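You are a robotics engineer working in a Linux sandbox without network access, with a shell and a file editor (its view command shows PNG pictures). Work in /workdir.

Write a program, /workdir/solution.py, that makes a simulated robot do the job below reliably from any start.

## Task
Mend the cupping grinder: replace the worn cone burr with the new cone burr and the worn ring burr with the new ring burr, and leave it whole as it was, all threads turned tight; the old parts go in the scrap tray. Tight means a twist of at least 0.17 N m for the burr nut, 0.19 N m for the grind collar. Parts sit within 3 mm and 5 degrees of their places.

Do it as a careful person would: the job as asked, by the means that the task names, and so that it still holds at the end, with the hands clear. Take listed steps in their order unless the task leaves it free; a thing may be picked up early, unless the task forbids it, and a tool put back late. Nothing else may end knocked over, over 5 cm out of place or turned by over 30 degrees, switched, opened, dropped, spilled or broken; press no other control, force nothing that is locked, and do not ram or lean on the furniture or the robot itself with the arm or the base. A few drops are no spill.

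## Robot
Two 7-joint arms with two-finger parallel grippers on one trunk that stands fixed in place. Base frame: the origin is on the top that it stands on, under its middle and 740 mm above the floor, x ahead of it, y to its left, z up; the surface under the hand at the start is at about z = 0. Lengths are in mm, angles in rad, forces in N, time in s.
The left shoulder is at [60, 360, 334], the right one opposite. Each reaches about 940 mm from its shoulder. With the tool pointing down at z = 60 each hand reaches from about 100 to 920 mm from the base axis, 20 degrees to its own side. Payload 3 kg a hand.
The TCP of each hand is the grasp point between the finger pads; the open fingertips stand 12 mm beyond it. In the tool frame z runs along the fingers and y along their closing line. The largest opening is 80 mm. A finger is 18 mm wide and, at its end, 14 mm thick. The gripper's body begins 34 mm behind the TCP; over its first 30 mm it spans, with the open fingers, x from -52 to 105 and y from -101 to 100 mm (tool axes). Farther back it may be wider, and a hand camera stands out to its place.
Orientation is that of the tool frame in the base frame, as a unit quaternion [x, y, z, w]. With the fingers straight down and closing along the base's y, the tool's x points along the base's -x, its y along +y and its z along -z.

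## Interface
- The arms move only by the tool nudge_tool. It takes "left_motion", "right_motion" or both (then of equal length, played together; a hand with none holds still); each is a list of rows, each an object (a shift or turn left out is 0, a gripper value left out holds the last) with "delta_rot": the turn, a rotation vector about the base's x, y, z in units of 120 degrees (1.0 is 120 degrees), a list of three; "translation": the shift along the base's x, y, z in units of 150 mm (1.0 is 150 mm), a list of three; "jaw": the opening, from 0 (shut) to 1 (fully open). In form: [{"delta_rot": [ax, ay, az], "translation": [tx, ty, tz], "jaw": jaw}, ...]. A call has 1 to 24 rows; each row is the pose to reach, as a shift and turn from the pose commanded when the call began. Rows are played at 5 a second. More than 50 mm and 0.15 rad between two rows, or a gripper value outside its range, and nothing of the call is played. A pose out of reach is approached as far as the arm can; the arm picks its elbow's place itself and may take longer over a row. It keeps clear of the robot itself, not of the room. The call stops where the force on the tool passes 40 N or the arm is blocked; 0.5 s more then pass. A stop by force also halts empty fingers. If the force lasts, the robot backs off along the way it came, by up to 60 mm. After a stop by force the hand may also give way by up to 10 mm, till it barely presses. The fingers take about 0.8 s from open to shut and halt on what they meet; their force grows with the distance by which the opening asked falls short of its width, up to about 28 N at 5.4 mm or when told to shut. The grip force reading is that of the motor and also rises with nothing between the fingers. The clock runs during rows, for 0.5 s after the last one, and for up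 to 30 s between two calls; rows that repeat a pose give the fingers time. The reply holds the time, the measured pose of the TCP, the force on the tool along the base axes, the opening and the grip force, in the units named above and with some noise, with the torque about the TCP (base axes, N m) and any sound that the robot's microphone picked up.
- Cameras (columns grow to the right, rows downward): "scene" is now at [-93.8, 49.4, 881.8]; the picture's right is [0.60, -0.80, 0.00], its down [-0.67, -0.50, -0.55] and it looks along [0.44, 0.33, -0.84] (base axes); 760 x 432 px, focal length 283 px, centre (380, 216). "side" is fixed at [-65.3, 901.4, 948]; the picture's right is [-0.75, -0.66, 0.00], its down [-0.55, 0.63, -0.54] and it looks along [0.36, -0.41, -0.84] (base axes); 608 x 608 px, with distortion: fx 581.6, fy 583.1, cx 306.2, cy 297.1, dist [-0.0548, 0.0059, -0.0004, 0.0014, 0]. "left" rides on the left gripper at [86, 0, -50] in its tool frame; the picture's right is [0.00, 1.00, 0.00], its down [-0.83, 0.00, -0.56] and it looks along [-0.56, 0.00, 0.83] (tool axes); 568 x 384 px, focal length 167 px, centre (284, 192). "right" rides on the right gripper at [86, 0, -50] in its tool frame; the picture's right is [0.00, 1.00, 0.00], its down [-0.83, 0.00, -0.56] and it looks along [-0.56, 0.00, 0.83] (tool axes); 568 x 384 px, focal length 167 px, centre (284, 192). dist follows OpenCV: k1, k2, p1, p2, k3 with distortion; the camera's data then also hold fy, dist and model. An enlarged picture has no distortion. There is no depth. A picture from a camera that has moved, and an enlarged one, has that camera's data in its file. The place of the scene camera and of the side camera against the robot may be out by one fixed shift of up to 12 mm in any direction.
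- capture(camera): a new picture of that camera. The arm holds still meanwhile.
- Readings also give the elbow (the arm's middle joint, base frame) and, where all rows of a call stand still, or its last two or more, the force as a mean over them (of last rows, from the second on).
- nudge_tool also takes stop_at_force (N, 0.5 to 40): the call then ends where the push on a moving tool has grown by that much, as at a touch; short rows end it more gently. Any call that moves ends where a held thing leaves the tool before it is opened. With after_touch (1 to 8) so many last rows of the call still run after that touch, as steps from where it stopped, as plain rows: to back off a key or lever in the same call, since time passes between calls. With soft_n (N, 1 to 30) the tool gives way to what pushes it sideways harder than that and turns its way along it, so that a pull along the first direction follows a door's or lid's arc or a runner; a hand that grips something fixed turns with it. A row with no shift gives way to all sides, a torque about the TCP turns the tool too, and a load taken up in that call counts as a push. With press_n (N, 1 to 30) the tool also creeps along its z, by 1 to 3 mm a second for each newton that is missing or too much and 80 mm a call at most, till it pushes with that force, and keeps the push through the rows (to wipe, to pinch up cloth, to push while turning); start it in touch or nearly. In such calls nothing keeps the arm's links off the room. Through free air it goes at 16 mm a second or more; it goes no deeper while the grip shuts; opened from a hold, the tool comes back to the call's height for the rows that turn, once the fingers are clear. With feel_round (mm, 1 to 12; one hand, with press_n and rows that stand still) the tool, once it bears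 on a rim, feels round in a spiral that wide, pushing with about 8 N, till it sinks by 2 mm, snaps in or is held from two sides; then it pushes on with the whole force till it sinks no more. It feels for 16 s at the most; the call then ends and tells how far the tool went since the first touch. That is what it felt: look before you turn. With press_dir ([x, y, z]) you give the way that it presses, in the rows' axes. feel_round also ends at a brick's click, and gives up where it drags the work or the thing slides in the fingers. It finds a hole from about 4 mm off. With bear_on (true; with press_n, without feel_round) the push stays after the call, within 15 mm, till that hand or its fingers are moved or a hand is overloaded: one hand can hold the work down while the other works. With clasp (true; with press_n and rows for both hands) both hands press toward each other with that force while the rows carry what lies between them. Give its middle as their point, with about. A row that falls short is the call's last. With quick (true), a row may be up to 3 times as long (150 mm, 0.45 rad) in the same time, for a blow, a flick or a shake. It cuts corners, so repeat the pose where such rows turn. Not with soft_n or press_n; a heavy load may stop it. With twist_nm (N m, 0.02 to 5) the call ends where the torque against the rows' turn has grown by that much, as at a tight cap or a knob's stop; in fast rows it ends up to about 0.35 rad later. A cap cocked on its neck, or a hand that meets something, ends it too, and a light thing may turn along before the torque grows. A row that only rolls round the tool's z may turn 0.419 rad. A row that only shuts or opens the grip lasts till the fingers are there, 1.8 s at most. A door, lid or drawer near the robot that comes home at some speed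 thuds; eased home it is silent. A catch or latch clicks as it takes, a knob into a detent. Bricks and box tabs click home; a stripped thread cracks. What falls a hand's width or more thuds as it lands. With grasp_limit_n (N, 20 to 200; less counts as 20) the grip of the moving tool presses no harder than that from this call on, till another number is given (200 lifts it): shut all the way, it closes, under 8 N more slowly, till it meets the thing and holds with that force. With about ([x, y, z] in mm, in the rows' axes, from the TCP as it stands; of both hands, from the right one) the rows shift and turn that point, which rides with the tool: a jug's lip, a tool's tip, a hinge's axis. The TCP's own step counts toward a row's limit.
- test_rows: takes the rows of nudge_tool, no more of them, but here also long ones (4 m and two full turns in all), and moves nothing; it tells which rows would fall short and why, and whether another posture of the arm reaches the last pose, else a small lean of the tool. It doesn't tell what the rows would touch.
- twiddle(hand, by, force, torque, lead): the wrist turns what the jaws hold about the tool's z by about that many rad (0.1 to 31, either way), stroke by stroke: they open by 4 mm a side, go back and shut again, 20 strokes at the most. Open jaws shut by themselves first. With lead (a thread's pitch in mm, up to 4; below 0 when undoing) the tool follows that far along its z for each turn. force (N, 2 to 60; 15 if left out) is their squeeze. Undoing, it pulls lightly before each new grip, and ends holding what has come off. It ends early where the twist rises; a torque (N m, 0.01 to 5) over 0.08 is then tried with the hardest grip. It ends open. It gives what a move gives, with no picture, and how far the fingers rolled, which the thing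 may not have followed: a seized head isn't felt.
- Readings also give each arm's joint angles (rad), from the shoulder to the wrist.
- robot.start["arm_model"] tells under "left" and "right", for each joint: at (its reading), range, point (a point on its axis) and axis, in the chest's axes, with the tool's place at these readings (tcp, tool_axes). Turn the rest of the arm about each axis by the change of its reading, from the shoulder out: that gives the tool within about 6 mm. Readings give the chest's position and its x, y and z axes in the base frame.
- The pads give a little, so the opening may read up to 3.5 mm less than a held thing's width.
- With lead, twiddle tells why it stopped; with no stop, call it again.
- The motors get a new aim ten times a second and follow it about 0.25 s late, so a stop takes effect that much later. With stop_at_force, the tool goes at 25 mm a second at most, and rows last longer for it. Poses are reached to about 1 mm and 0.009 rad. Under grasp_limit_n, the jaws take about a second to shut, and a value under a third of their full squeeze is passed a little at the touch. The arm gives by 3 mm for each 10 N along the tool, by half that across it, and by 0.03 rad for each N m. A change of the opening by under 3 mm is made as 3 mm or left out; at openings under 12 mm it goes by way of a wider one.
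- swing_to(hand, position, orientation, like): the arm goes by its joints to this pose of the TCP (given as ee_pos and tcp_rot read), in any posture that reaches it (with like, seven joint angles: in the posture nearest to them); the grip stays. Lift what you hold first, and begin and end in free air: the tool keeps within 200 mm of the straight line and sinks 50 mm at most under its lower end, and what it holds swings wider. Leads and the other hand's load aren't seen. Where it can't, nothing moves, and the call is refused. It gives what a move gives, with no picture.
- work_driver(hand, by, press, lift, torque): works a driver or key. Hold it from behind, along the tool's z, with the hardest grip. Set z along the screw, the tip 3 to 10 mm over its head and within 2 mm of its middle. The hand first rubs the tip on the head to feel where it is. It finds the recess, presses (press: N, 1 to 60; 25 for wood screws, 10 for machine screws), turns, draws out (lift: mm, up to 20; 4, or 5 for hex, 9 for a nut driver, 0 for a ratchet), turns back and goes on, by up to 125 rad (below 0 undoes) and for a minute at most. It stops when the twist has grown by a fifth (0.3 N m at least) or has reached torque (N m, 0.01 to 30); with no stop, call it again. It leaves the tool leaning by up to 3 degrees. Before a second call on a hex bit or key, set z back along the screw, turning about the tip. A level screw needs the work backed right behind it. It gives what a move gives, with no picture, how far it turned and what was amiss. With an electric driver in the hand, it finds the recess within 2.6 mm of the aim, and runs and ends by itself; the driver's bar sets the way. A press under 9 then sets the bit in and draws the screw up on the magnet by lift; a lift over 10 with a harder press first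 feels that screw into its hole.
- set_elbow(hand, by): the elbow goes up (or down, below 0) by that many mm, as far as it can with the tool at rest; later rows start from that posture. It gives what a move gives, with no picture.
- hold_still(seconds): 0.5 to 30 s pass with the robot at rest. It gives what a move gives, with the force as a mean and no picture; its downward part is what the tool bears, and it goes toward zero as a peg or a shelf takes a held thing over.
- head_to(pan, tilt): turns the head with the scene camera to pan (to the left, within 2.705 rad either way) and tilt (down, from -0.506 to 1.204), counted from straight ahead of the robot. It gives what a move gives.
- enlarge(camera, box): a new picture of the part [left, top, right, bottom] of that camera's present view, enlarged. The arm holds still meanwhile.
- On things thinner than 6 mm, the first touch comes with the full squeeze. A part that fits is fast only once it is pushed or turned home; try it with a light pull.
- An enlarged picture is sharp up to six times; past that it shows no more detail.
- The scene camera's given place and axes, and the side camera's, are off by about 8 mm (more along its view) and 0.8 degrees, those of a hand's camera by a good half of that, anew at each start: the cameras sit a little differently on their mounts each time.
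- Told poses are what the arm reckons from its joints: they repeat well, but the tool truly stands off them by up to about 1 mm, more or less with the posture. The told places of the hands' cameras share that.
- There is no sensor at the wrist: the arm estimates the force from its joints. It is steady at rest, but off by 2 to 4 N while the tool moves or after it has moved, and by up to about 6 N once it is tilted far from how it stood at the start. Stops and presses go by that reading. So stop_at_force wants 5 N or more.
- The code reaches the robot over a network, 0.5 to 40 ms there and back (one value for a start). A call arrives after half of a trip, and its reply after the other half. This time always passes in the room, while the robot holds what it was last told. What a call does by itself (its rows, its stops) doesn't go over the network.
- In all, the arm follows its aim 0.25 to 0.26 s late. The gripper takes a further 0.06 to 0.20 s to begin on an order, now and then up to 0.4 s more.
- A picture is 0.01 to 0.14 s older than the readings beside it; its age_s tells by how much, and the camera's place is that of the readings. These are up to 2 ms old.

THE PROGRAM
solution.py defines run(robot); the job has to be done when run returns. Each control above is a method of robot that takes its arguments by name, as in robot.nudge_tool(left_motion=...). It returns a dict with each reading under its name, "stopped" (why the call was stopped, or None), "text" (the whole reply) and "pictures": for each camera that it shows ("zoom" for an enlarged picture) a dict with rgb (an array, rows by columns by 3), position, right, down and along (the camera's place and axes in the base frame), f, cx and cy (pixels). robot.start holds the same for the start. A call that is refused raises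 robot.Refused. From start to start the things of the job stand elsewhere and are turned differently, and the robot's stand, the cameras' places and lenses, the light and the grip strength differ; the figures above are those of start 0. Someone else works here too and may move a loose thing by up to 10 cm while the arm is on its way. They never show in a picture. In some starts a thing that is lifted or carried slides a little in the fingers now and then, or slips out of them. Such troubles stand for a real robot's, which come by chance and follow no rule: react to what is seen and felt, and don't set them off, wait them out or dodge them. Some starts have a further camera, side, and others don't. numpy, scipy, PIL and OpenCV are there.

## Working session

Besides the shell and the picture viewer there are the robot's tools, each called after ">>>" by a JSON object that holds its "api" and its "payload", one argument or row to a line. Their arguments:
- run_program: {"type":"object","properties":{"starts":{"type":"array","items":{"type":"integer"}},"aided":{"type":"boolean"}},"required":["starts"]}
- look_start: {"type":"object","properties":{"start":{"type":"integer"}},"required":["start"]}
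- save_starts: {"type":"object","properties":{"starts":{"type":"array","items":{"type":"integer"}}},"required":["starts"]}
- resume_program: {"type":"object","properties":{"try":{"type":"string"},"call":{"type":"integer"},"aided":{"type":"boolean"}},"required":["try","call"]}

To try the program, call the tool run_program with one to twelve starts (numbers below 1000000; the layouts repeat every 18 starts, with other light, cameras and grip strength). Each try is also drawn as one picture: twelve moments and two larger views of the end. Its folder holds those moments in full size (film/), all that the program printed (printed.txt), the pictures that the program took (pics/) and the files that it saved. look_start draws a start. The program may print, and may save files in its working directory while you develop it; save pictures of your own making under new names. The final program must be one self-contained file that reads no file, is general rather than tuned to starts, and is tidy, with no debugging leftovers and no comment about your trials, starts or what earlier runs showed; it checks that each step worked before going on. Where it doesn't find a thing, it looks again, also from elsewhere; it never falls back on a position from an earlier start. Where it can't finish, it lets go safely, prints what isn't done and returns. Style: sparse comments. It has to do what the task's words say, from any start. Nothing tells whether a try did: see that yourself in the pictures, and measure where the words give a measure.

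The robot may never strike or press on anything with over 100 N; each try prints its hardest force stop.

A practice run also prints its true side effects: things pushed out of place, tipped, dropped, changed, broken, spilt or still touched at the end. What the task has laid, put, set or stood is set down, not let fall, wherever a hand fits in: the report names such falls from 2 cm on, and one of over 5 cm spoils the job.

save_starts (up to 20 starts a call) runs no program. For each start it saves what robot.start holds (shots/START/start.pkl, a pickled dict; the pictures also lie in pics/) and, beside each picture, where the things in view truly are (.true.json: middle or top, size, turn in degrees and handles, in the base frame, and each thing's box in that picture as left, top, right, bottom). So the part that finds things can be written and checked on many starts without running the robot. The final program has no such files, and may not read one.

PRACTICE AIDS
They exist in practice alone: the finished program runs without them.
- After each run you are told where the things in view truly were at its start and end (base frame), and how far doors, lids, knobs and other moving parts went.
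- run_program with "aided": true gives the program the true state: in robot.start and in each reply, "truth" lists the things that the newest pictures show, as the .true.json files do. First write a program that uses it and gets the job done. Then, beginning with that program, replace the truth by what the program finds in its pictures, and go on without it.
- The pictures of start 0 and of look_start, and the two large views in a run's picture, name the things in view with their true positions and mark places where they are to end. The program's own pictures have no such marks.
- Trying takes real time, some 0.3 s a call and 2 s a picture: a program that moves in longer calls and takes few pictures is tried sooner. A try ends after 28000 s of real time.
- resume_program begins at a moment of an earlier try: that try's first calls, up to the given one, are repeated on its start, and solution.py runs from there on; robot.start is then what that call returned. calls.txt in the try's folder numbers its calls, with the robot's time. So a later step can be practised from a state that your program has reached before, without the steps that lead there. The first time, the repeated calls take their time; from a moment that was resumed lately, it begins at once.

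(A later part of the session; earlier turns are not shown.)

View /tmp/s_810000.png

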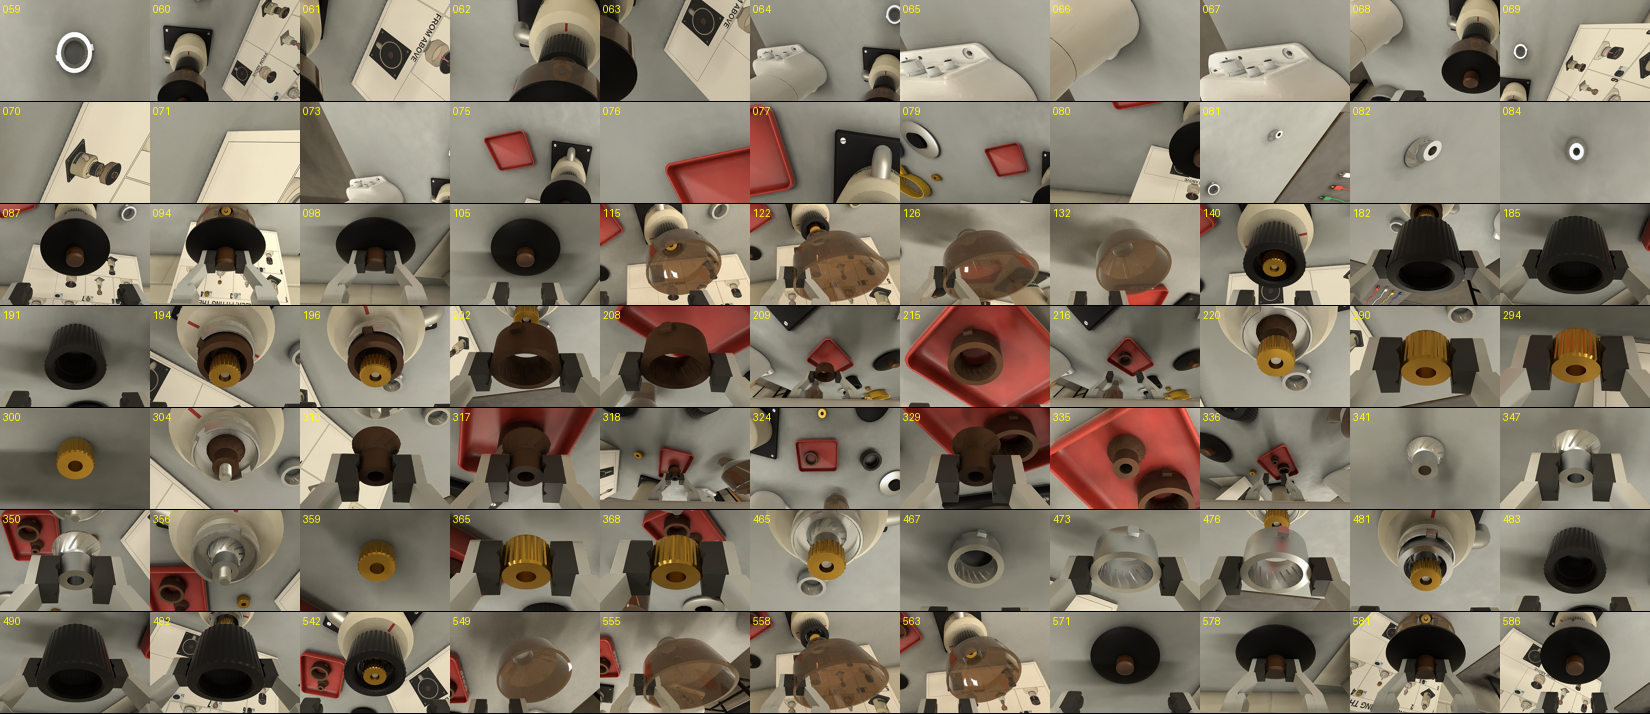

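View /tmp/s_810001.png

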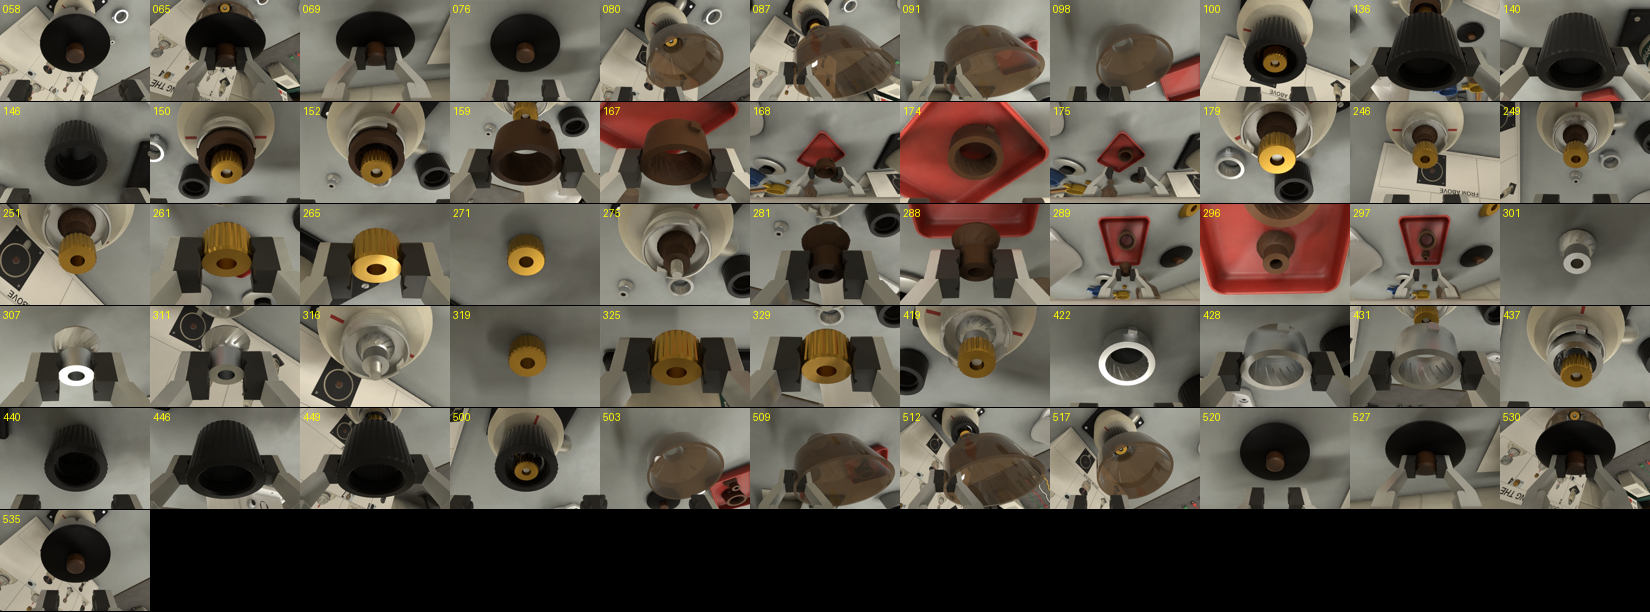

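View /tmp/s_810002.png

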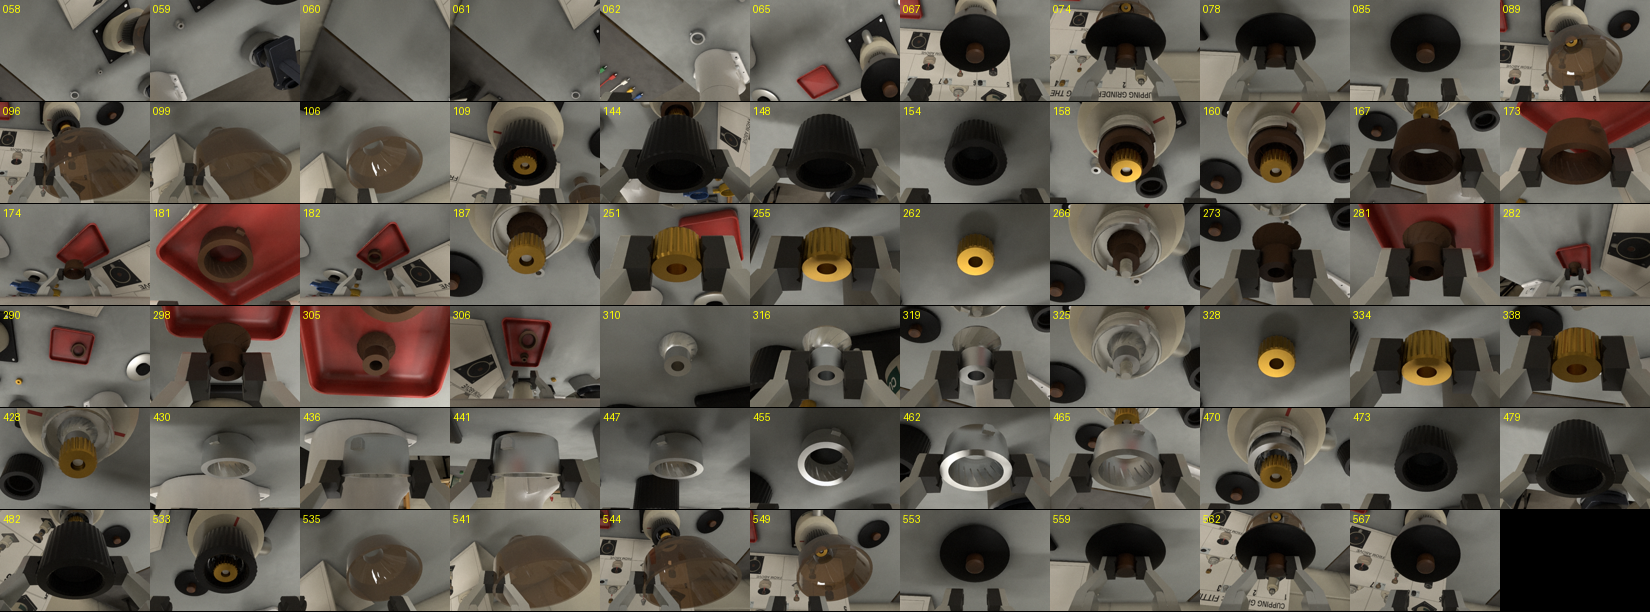

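View /tmp/s_810003.png

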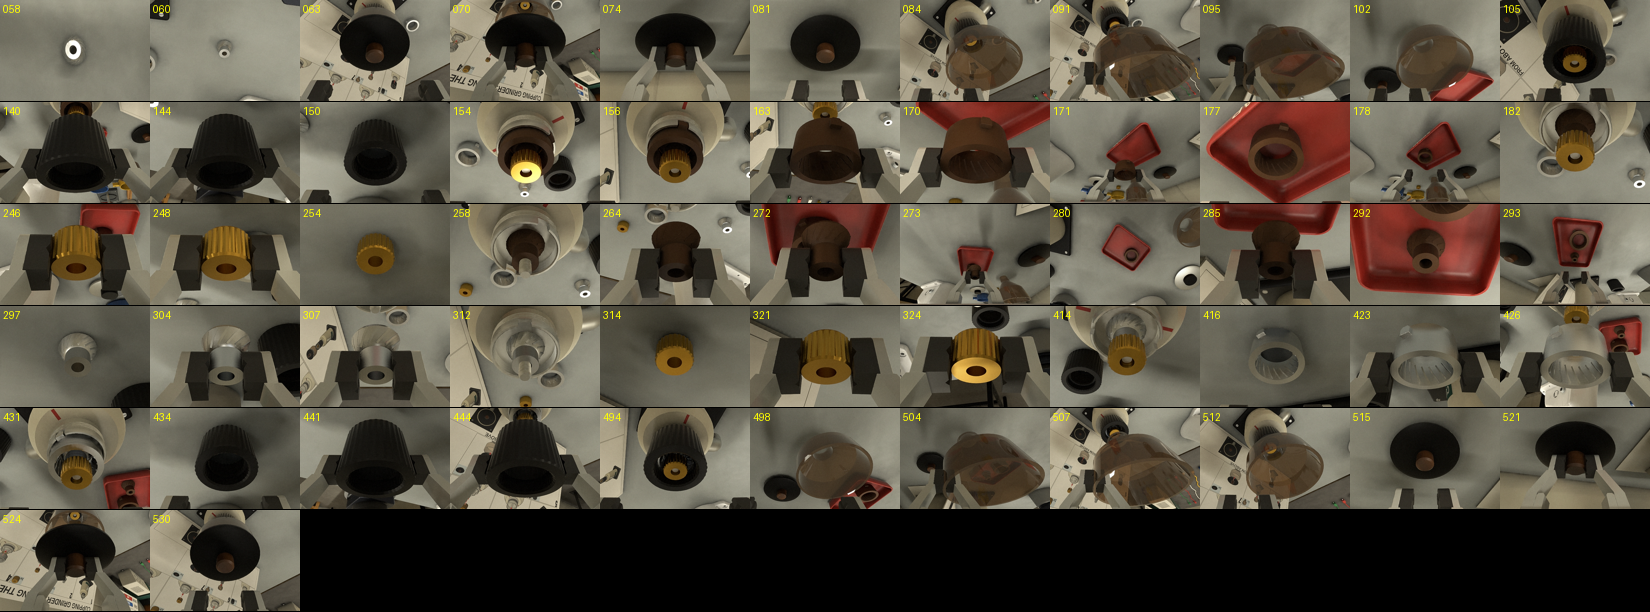

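View /tmp/s_810004.png

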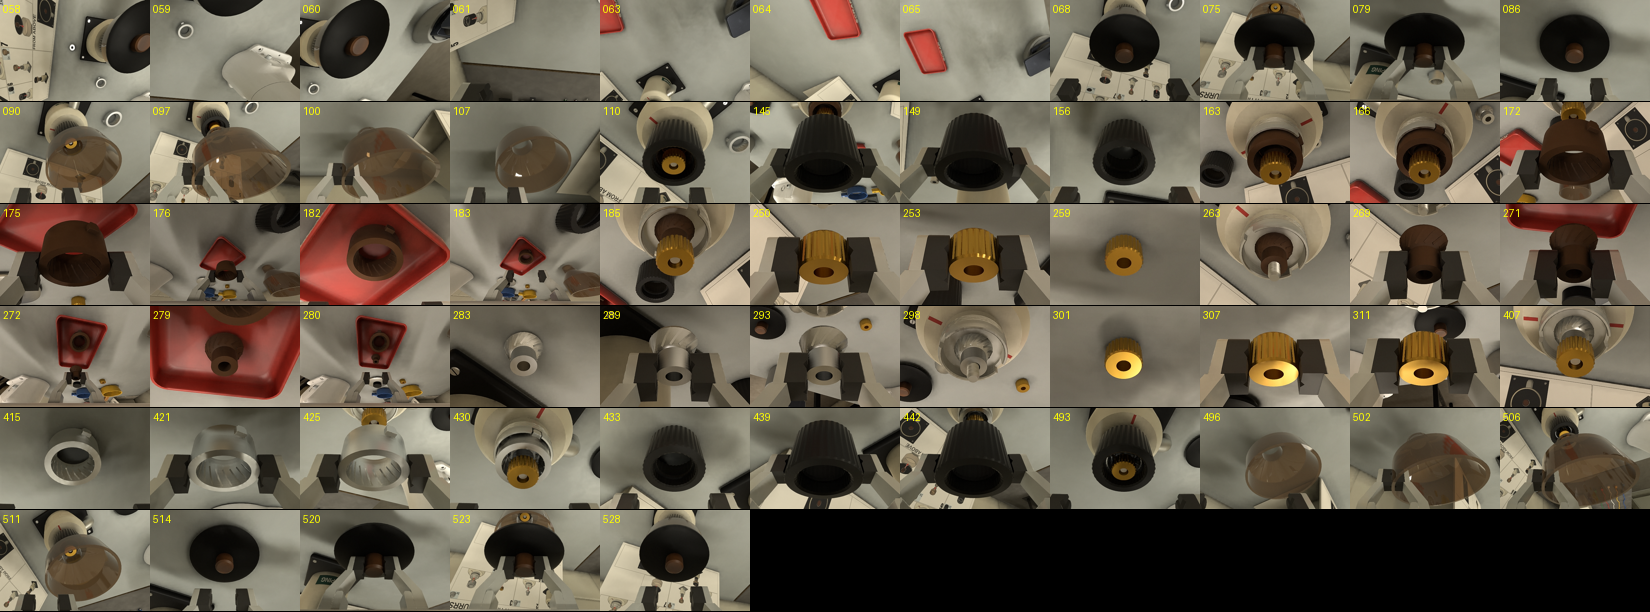

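View /tmp/s_810005.png

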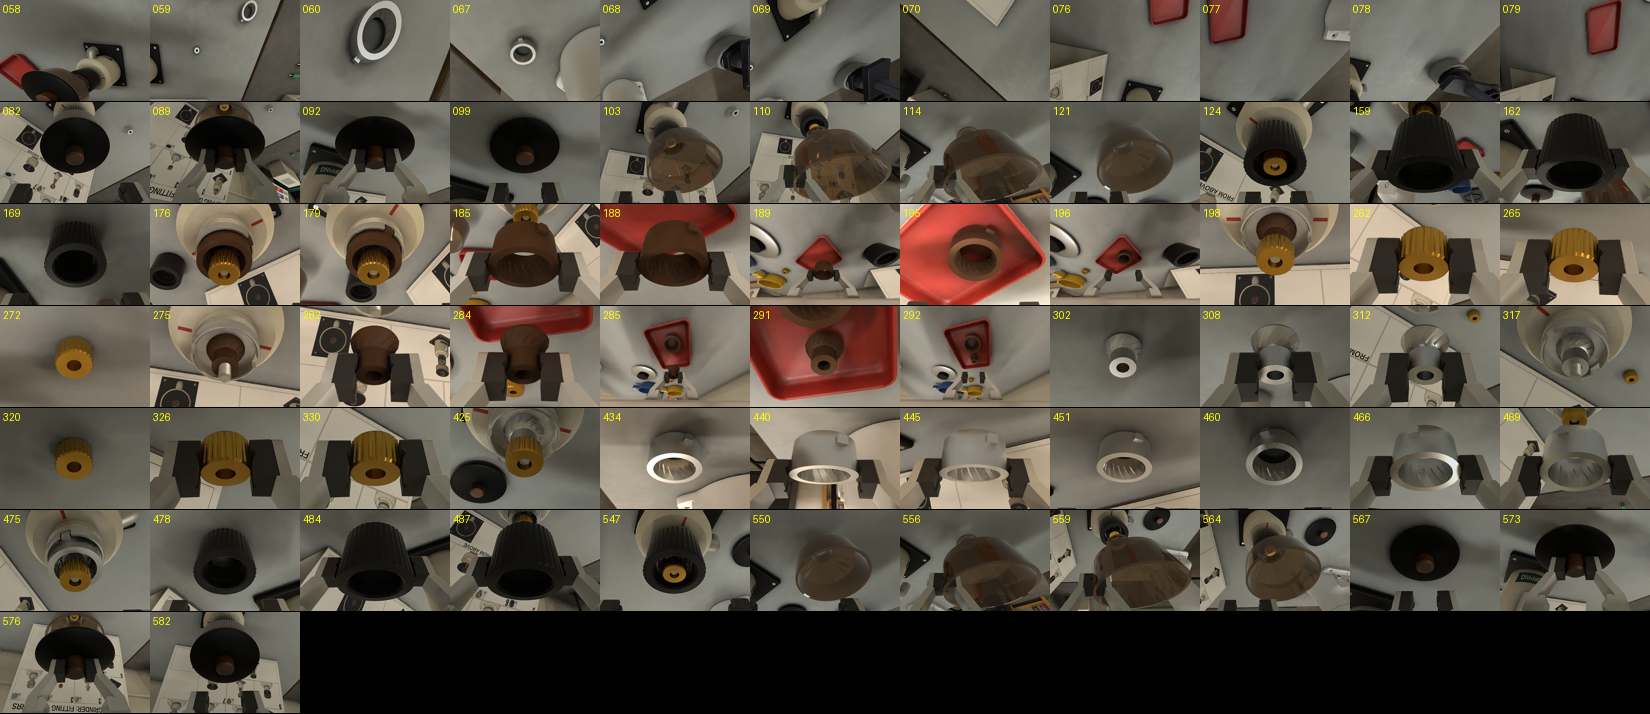

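View /tmp/s_810006.png

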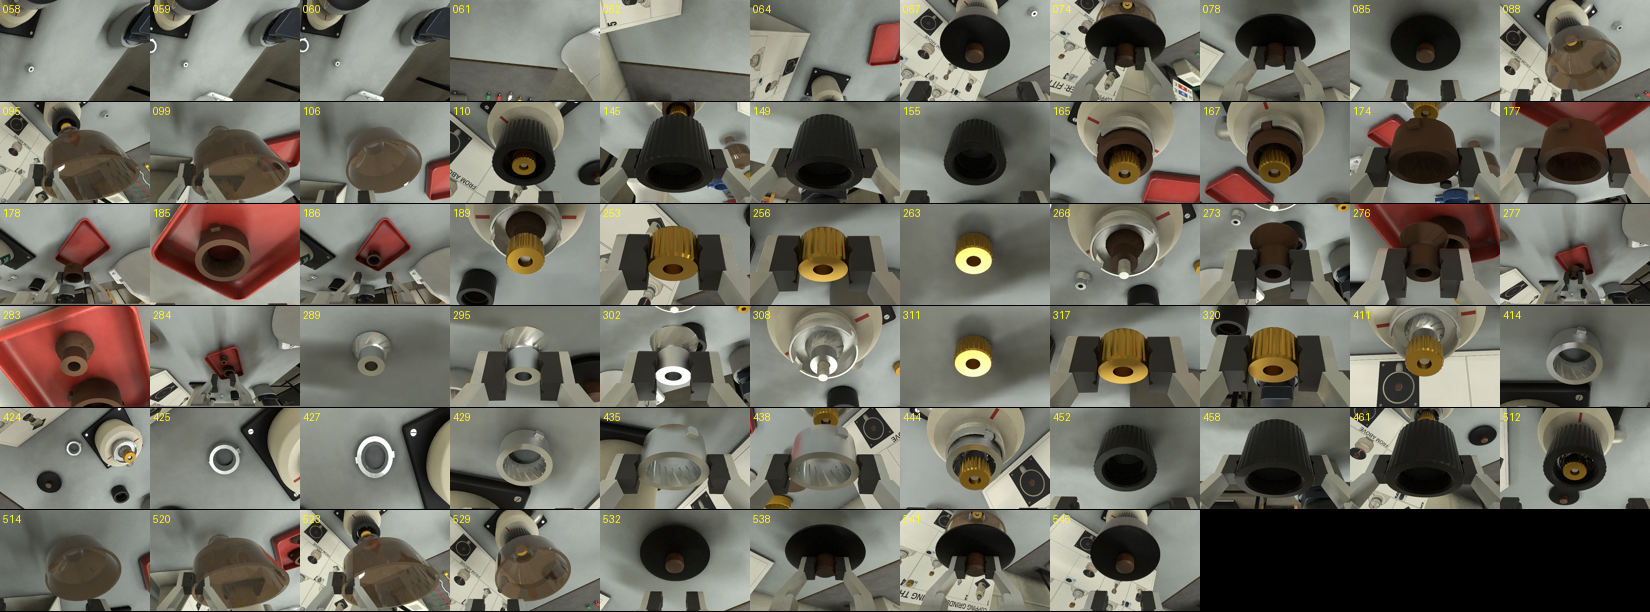

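View /tmp/s_810007.png

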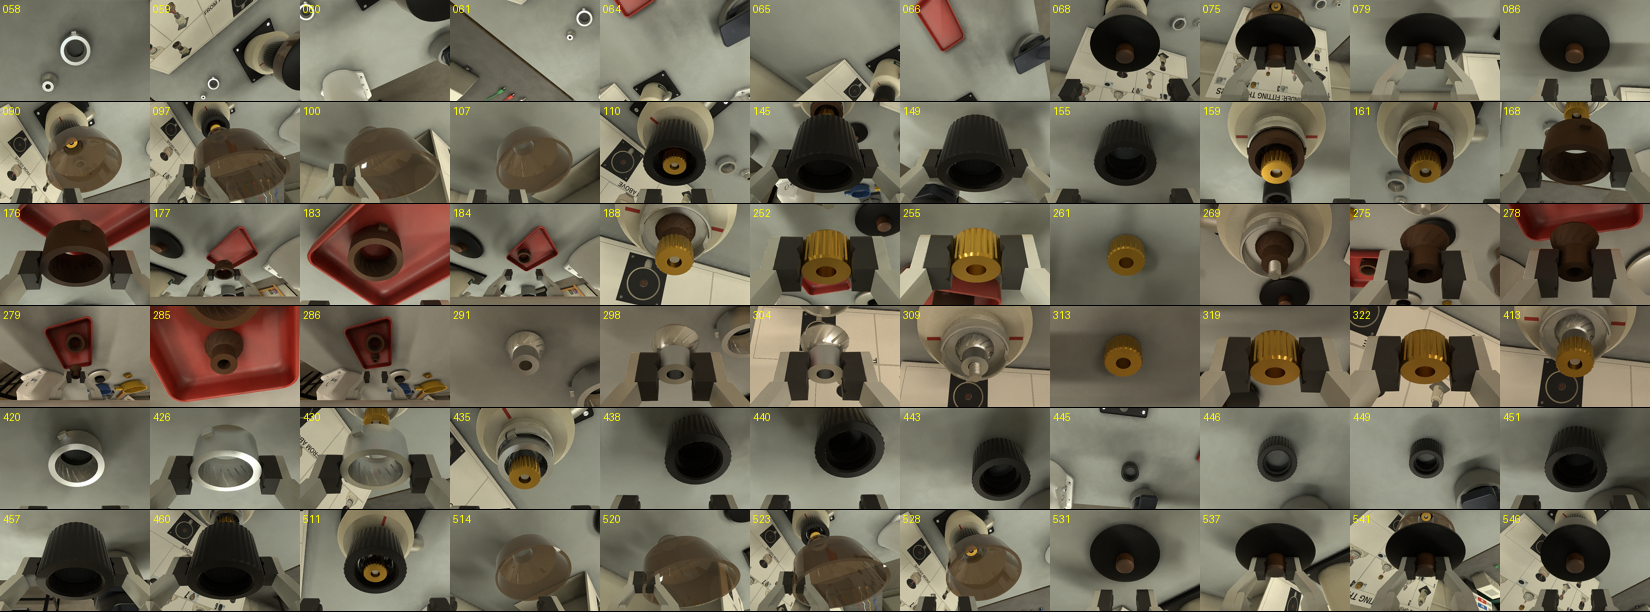

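View /tmp/s_810008.png

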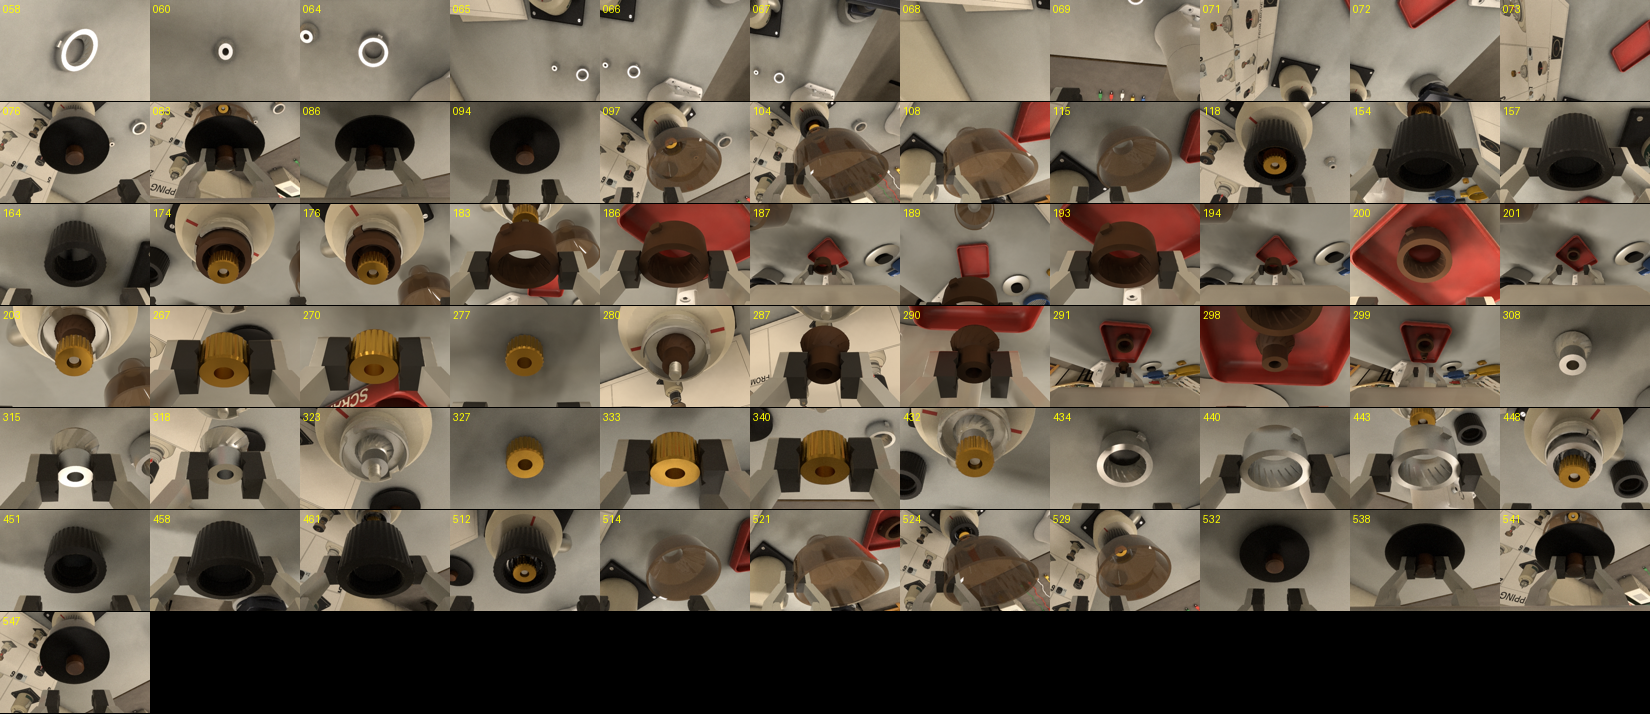

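View /tmp/s_810010.png

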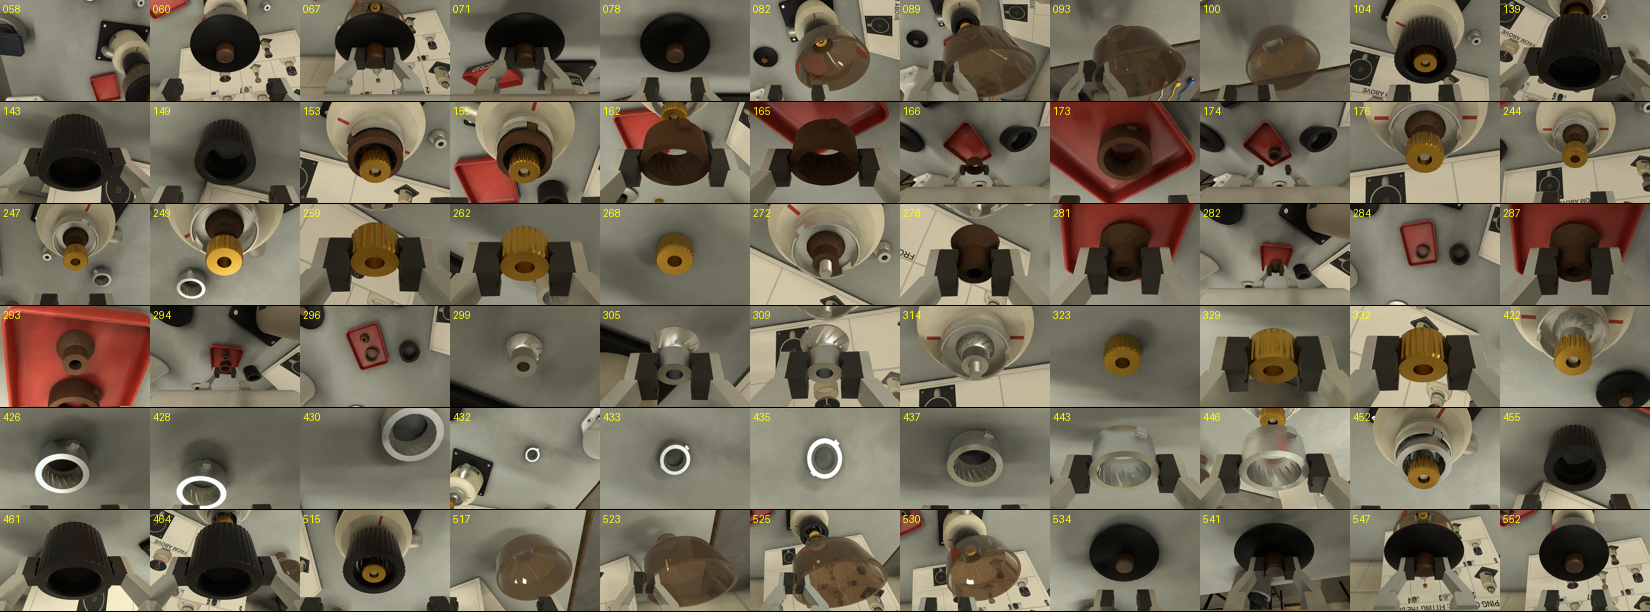

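View /tmp/s_810012.png

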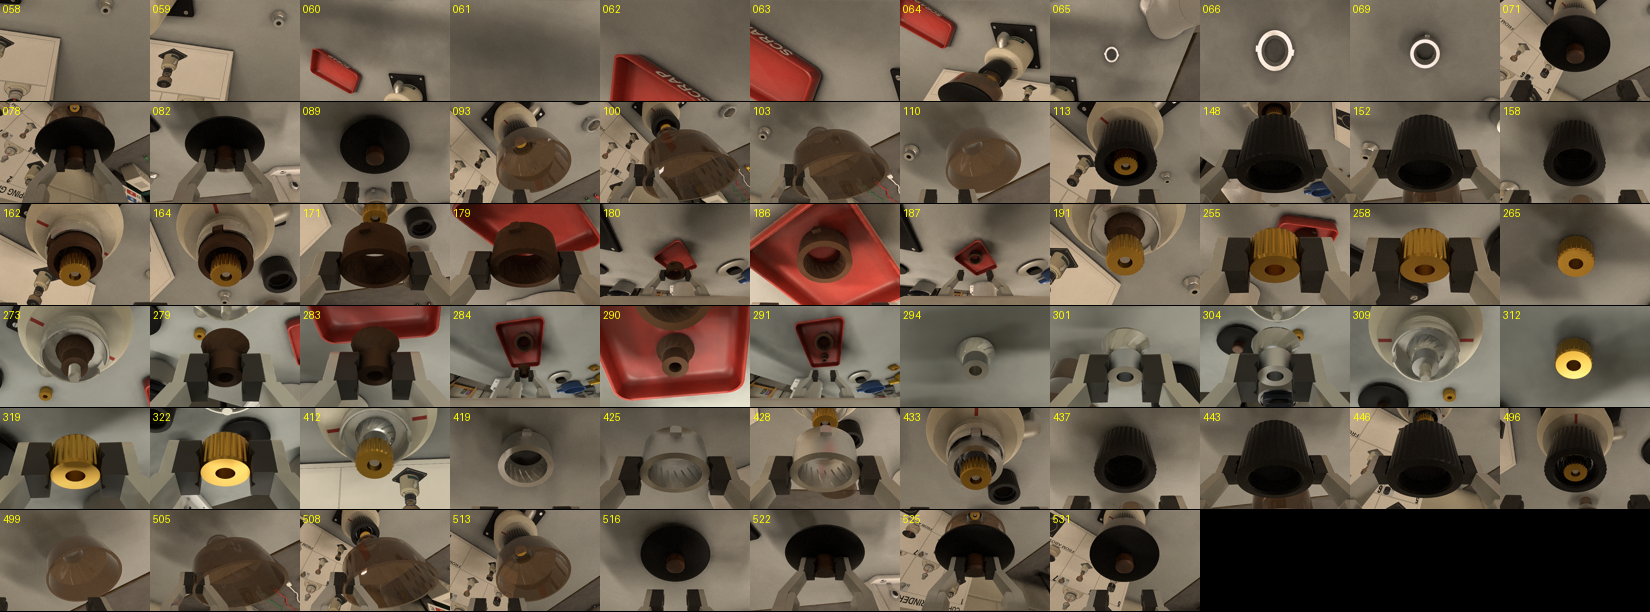

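View /tmp/s_810014.png

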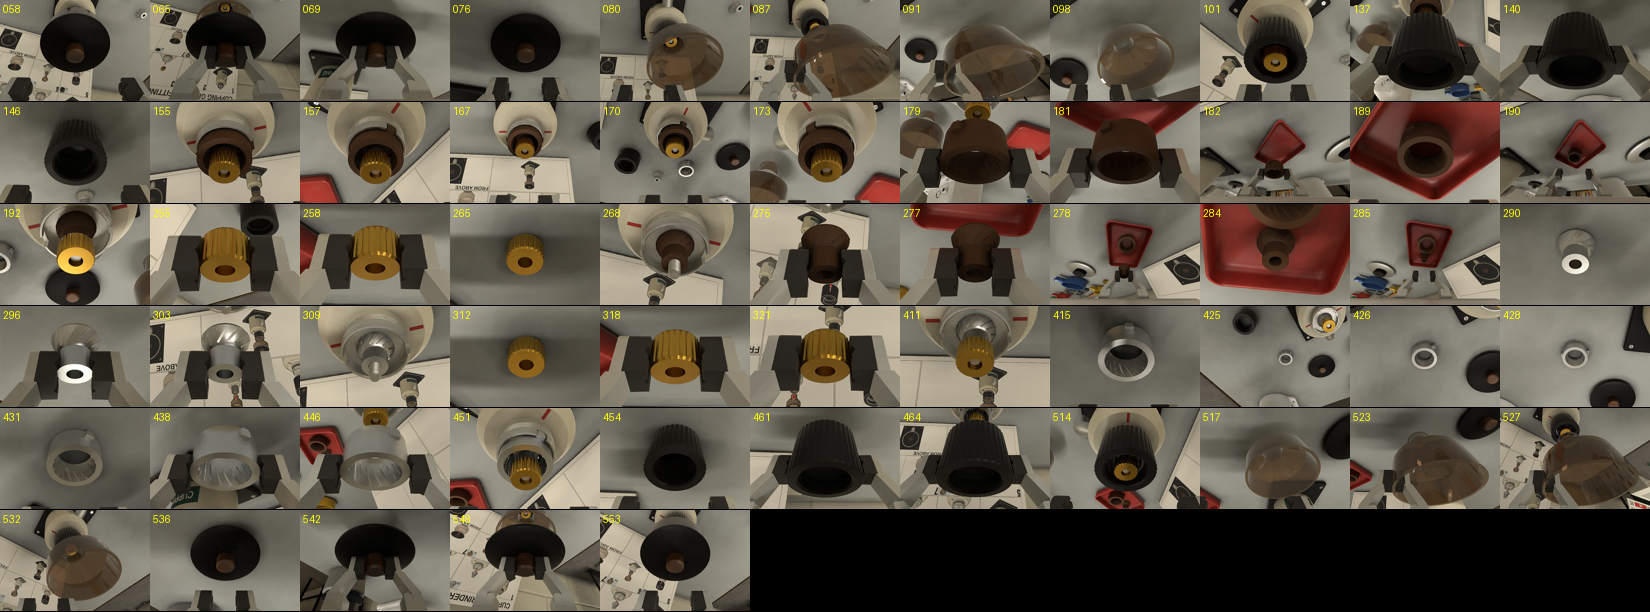

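View /tmp/s_810015.png

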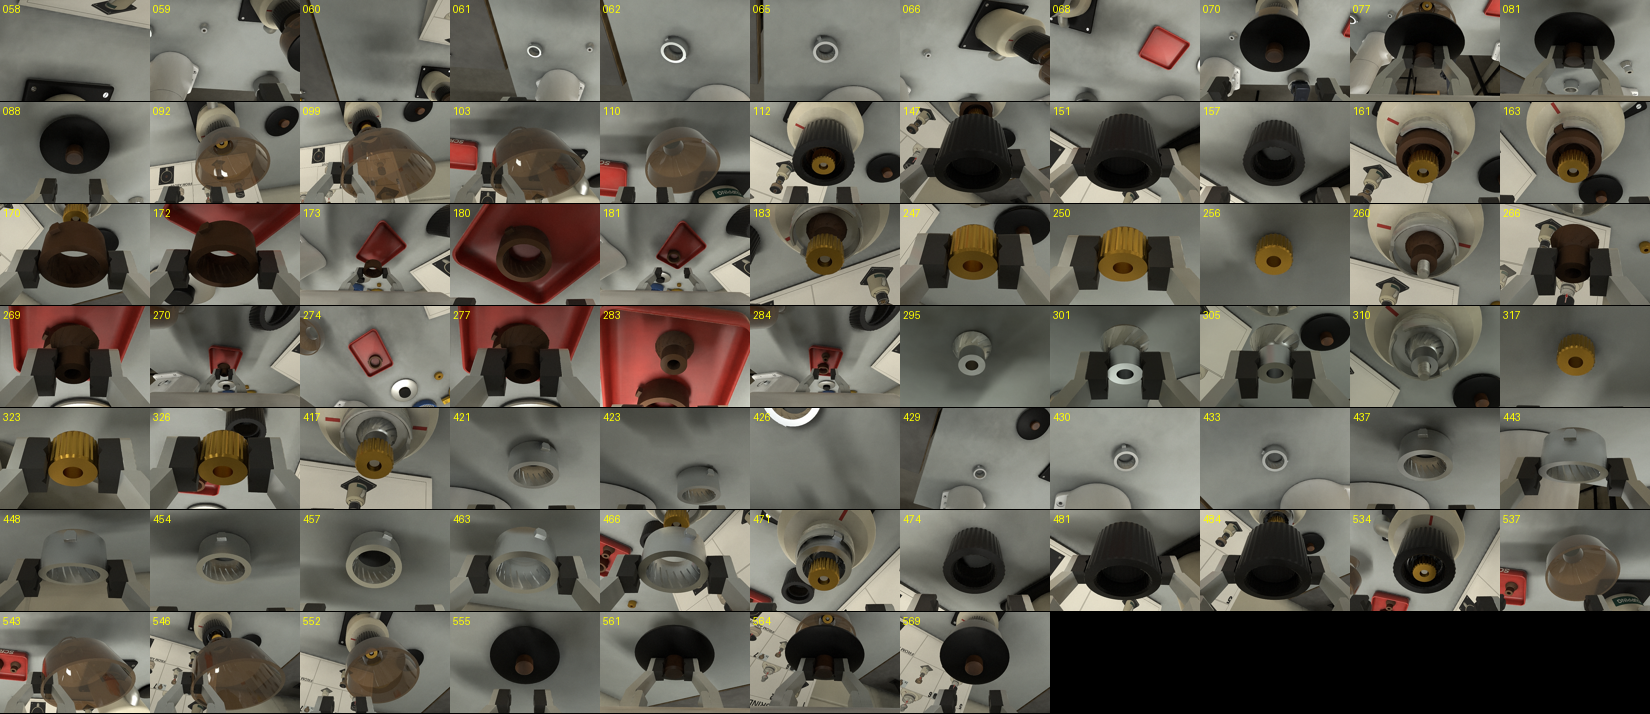

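```bash
cd /workdir; md5sum solution.py runs/053_start810012/solution.py runs/052_start810000/solution.py; grep -n "open(\|pickle\|truth\|imwrite\|\.save(" solution.py; grep -n "print(" solution.py
```

```text
866093cb872ce7bae2870ab0d76191b1  solution.py
866093cb872ce7bae2870ab0d76191b1  runs/053_start810012/solution.py
866093cb872ce7bae2870ab0d76191b1  runs/052_start810000/solution.py
1672:        print(f"Stopped because {error}. Not done:", ", ".join(f"{step.__name__} the {part.name}" for step, part in job.steps))
```

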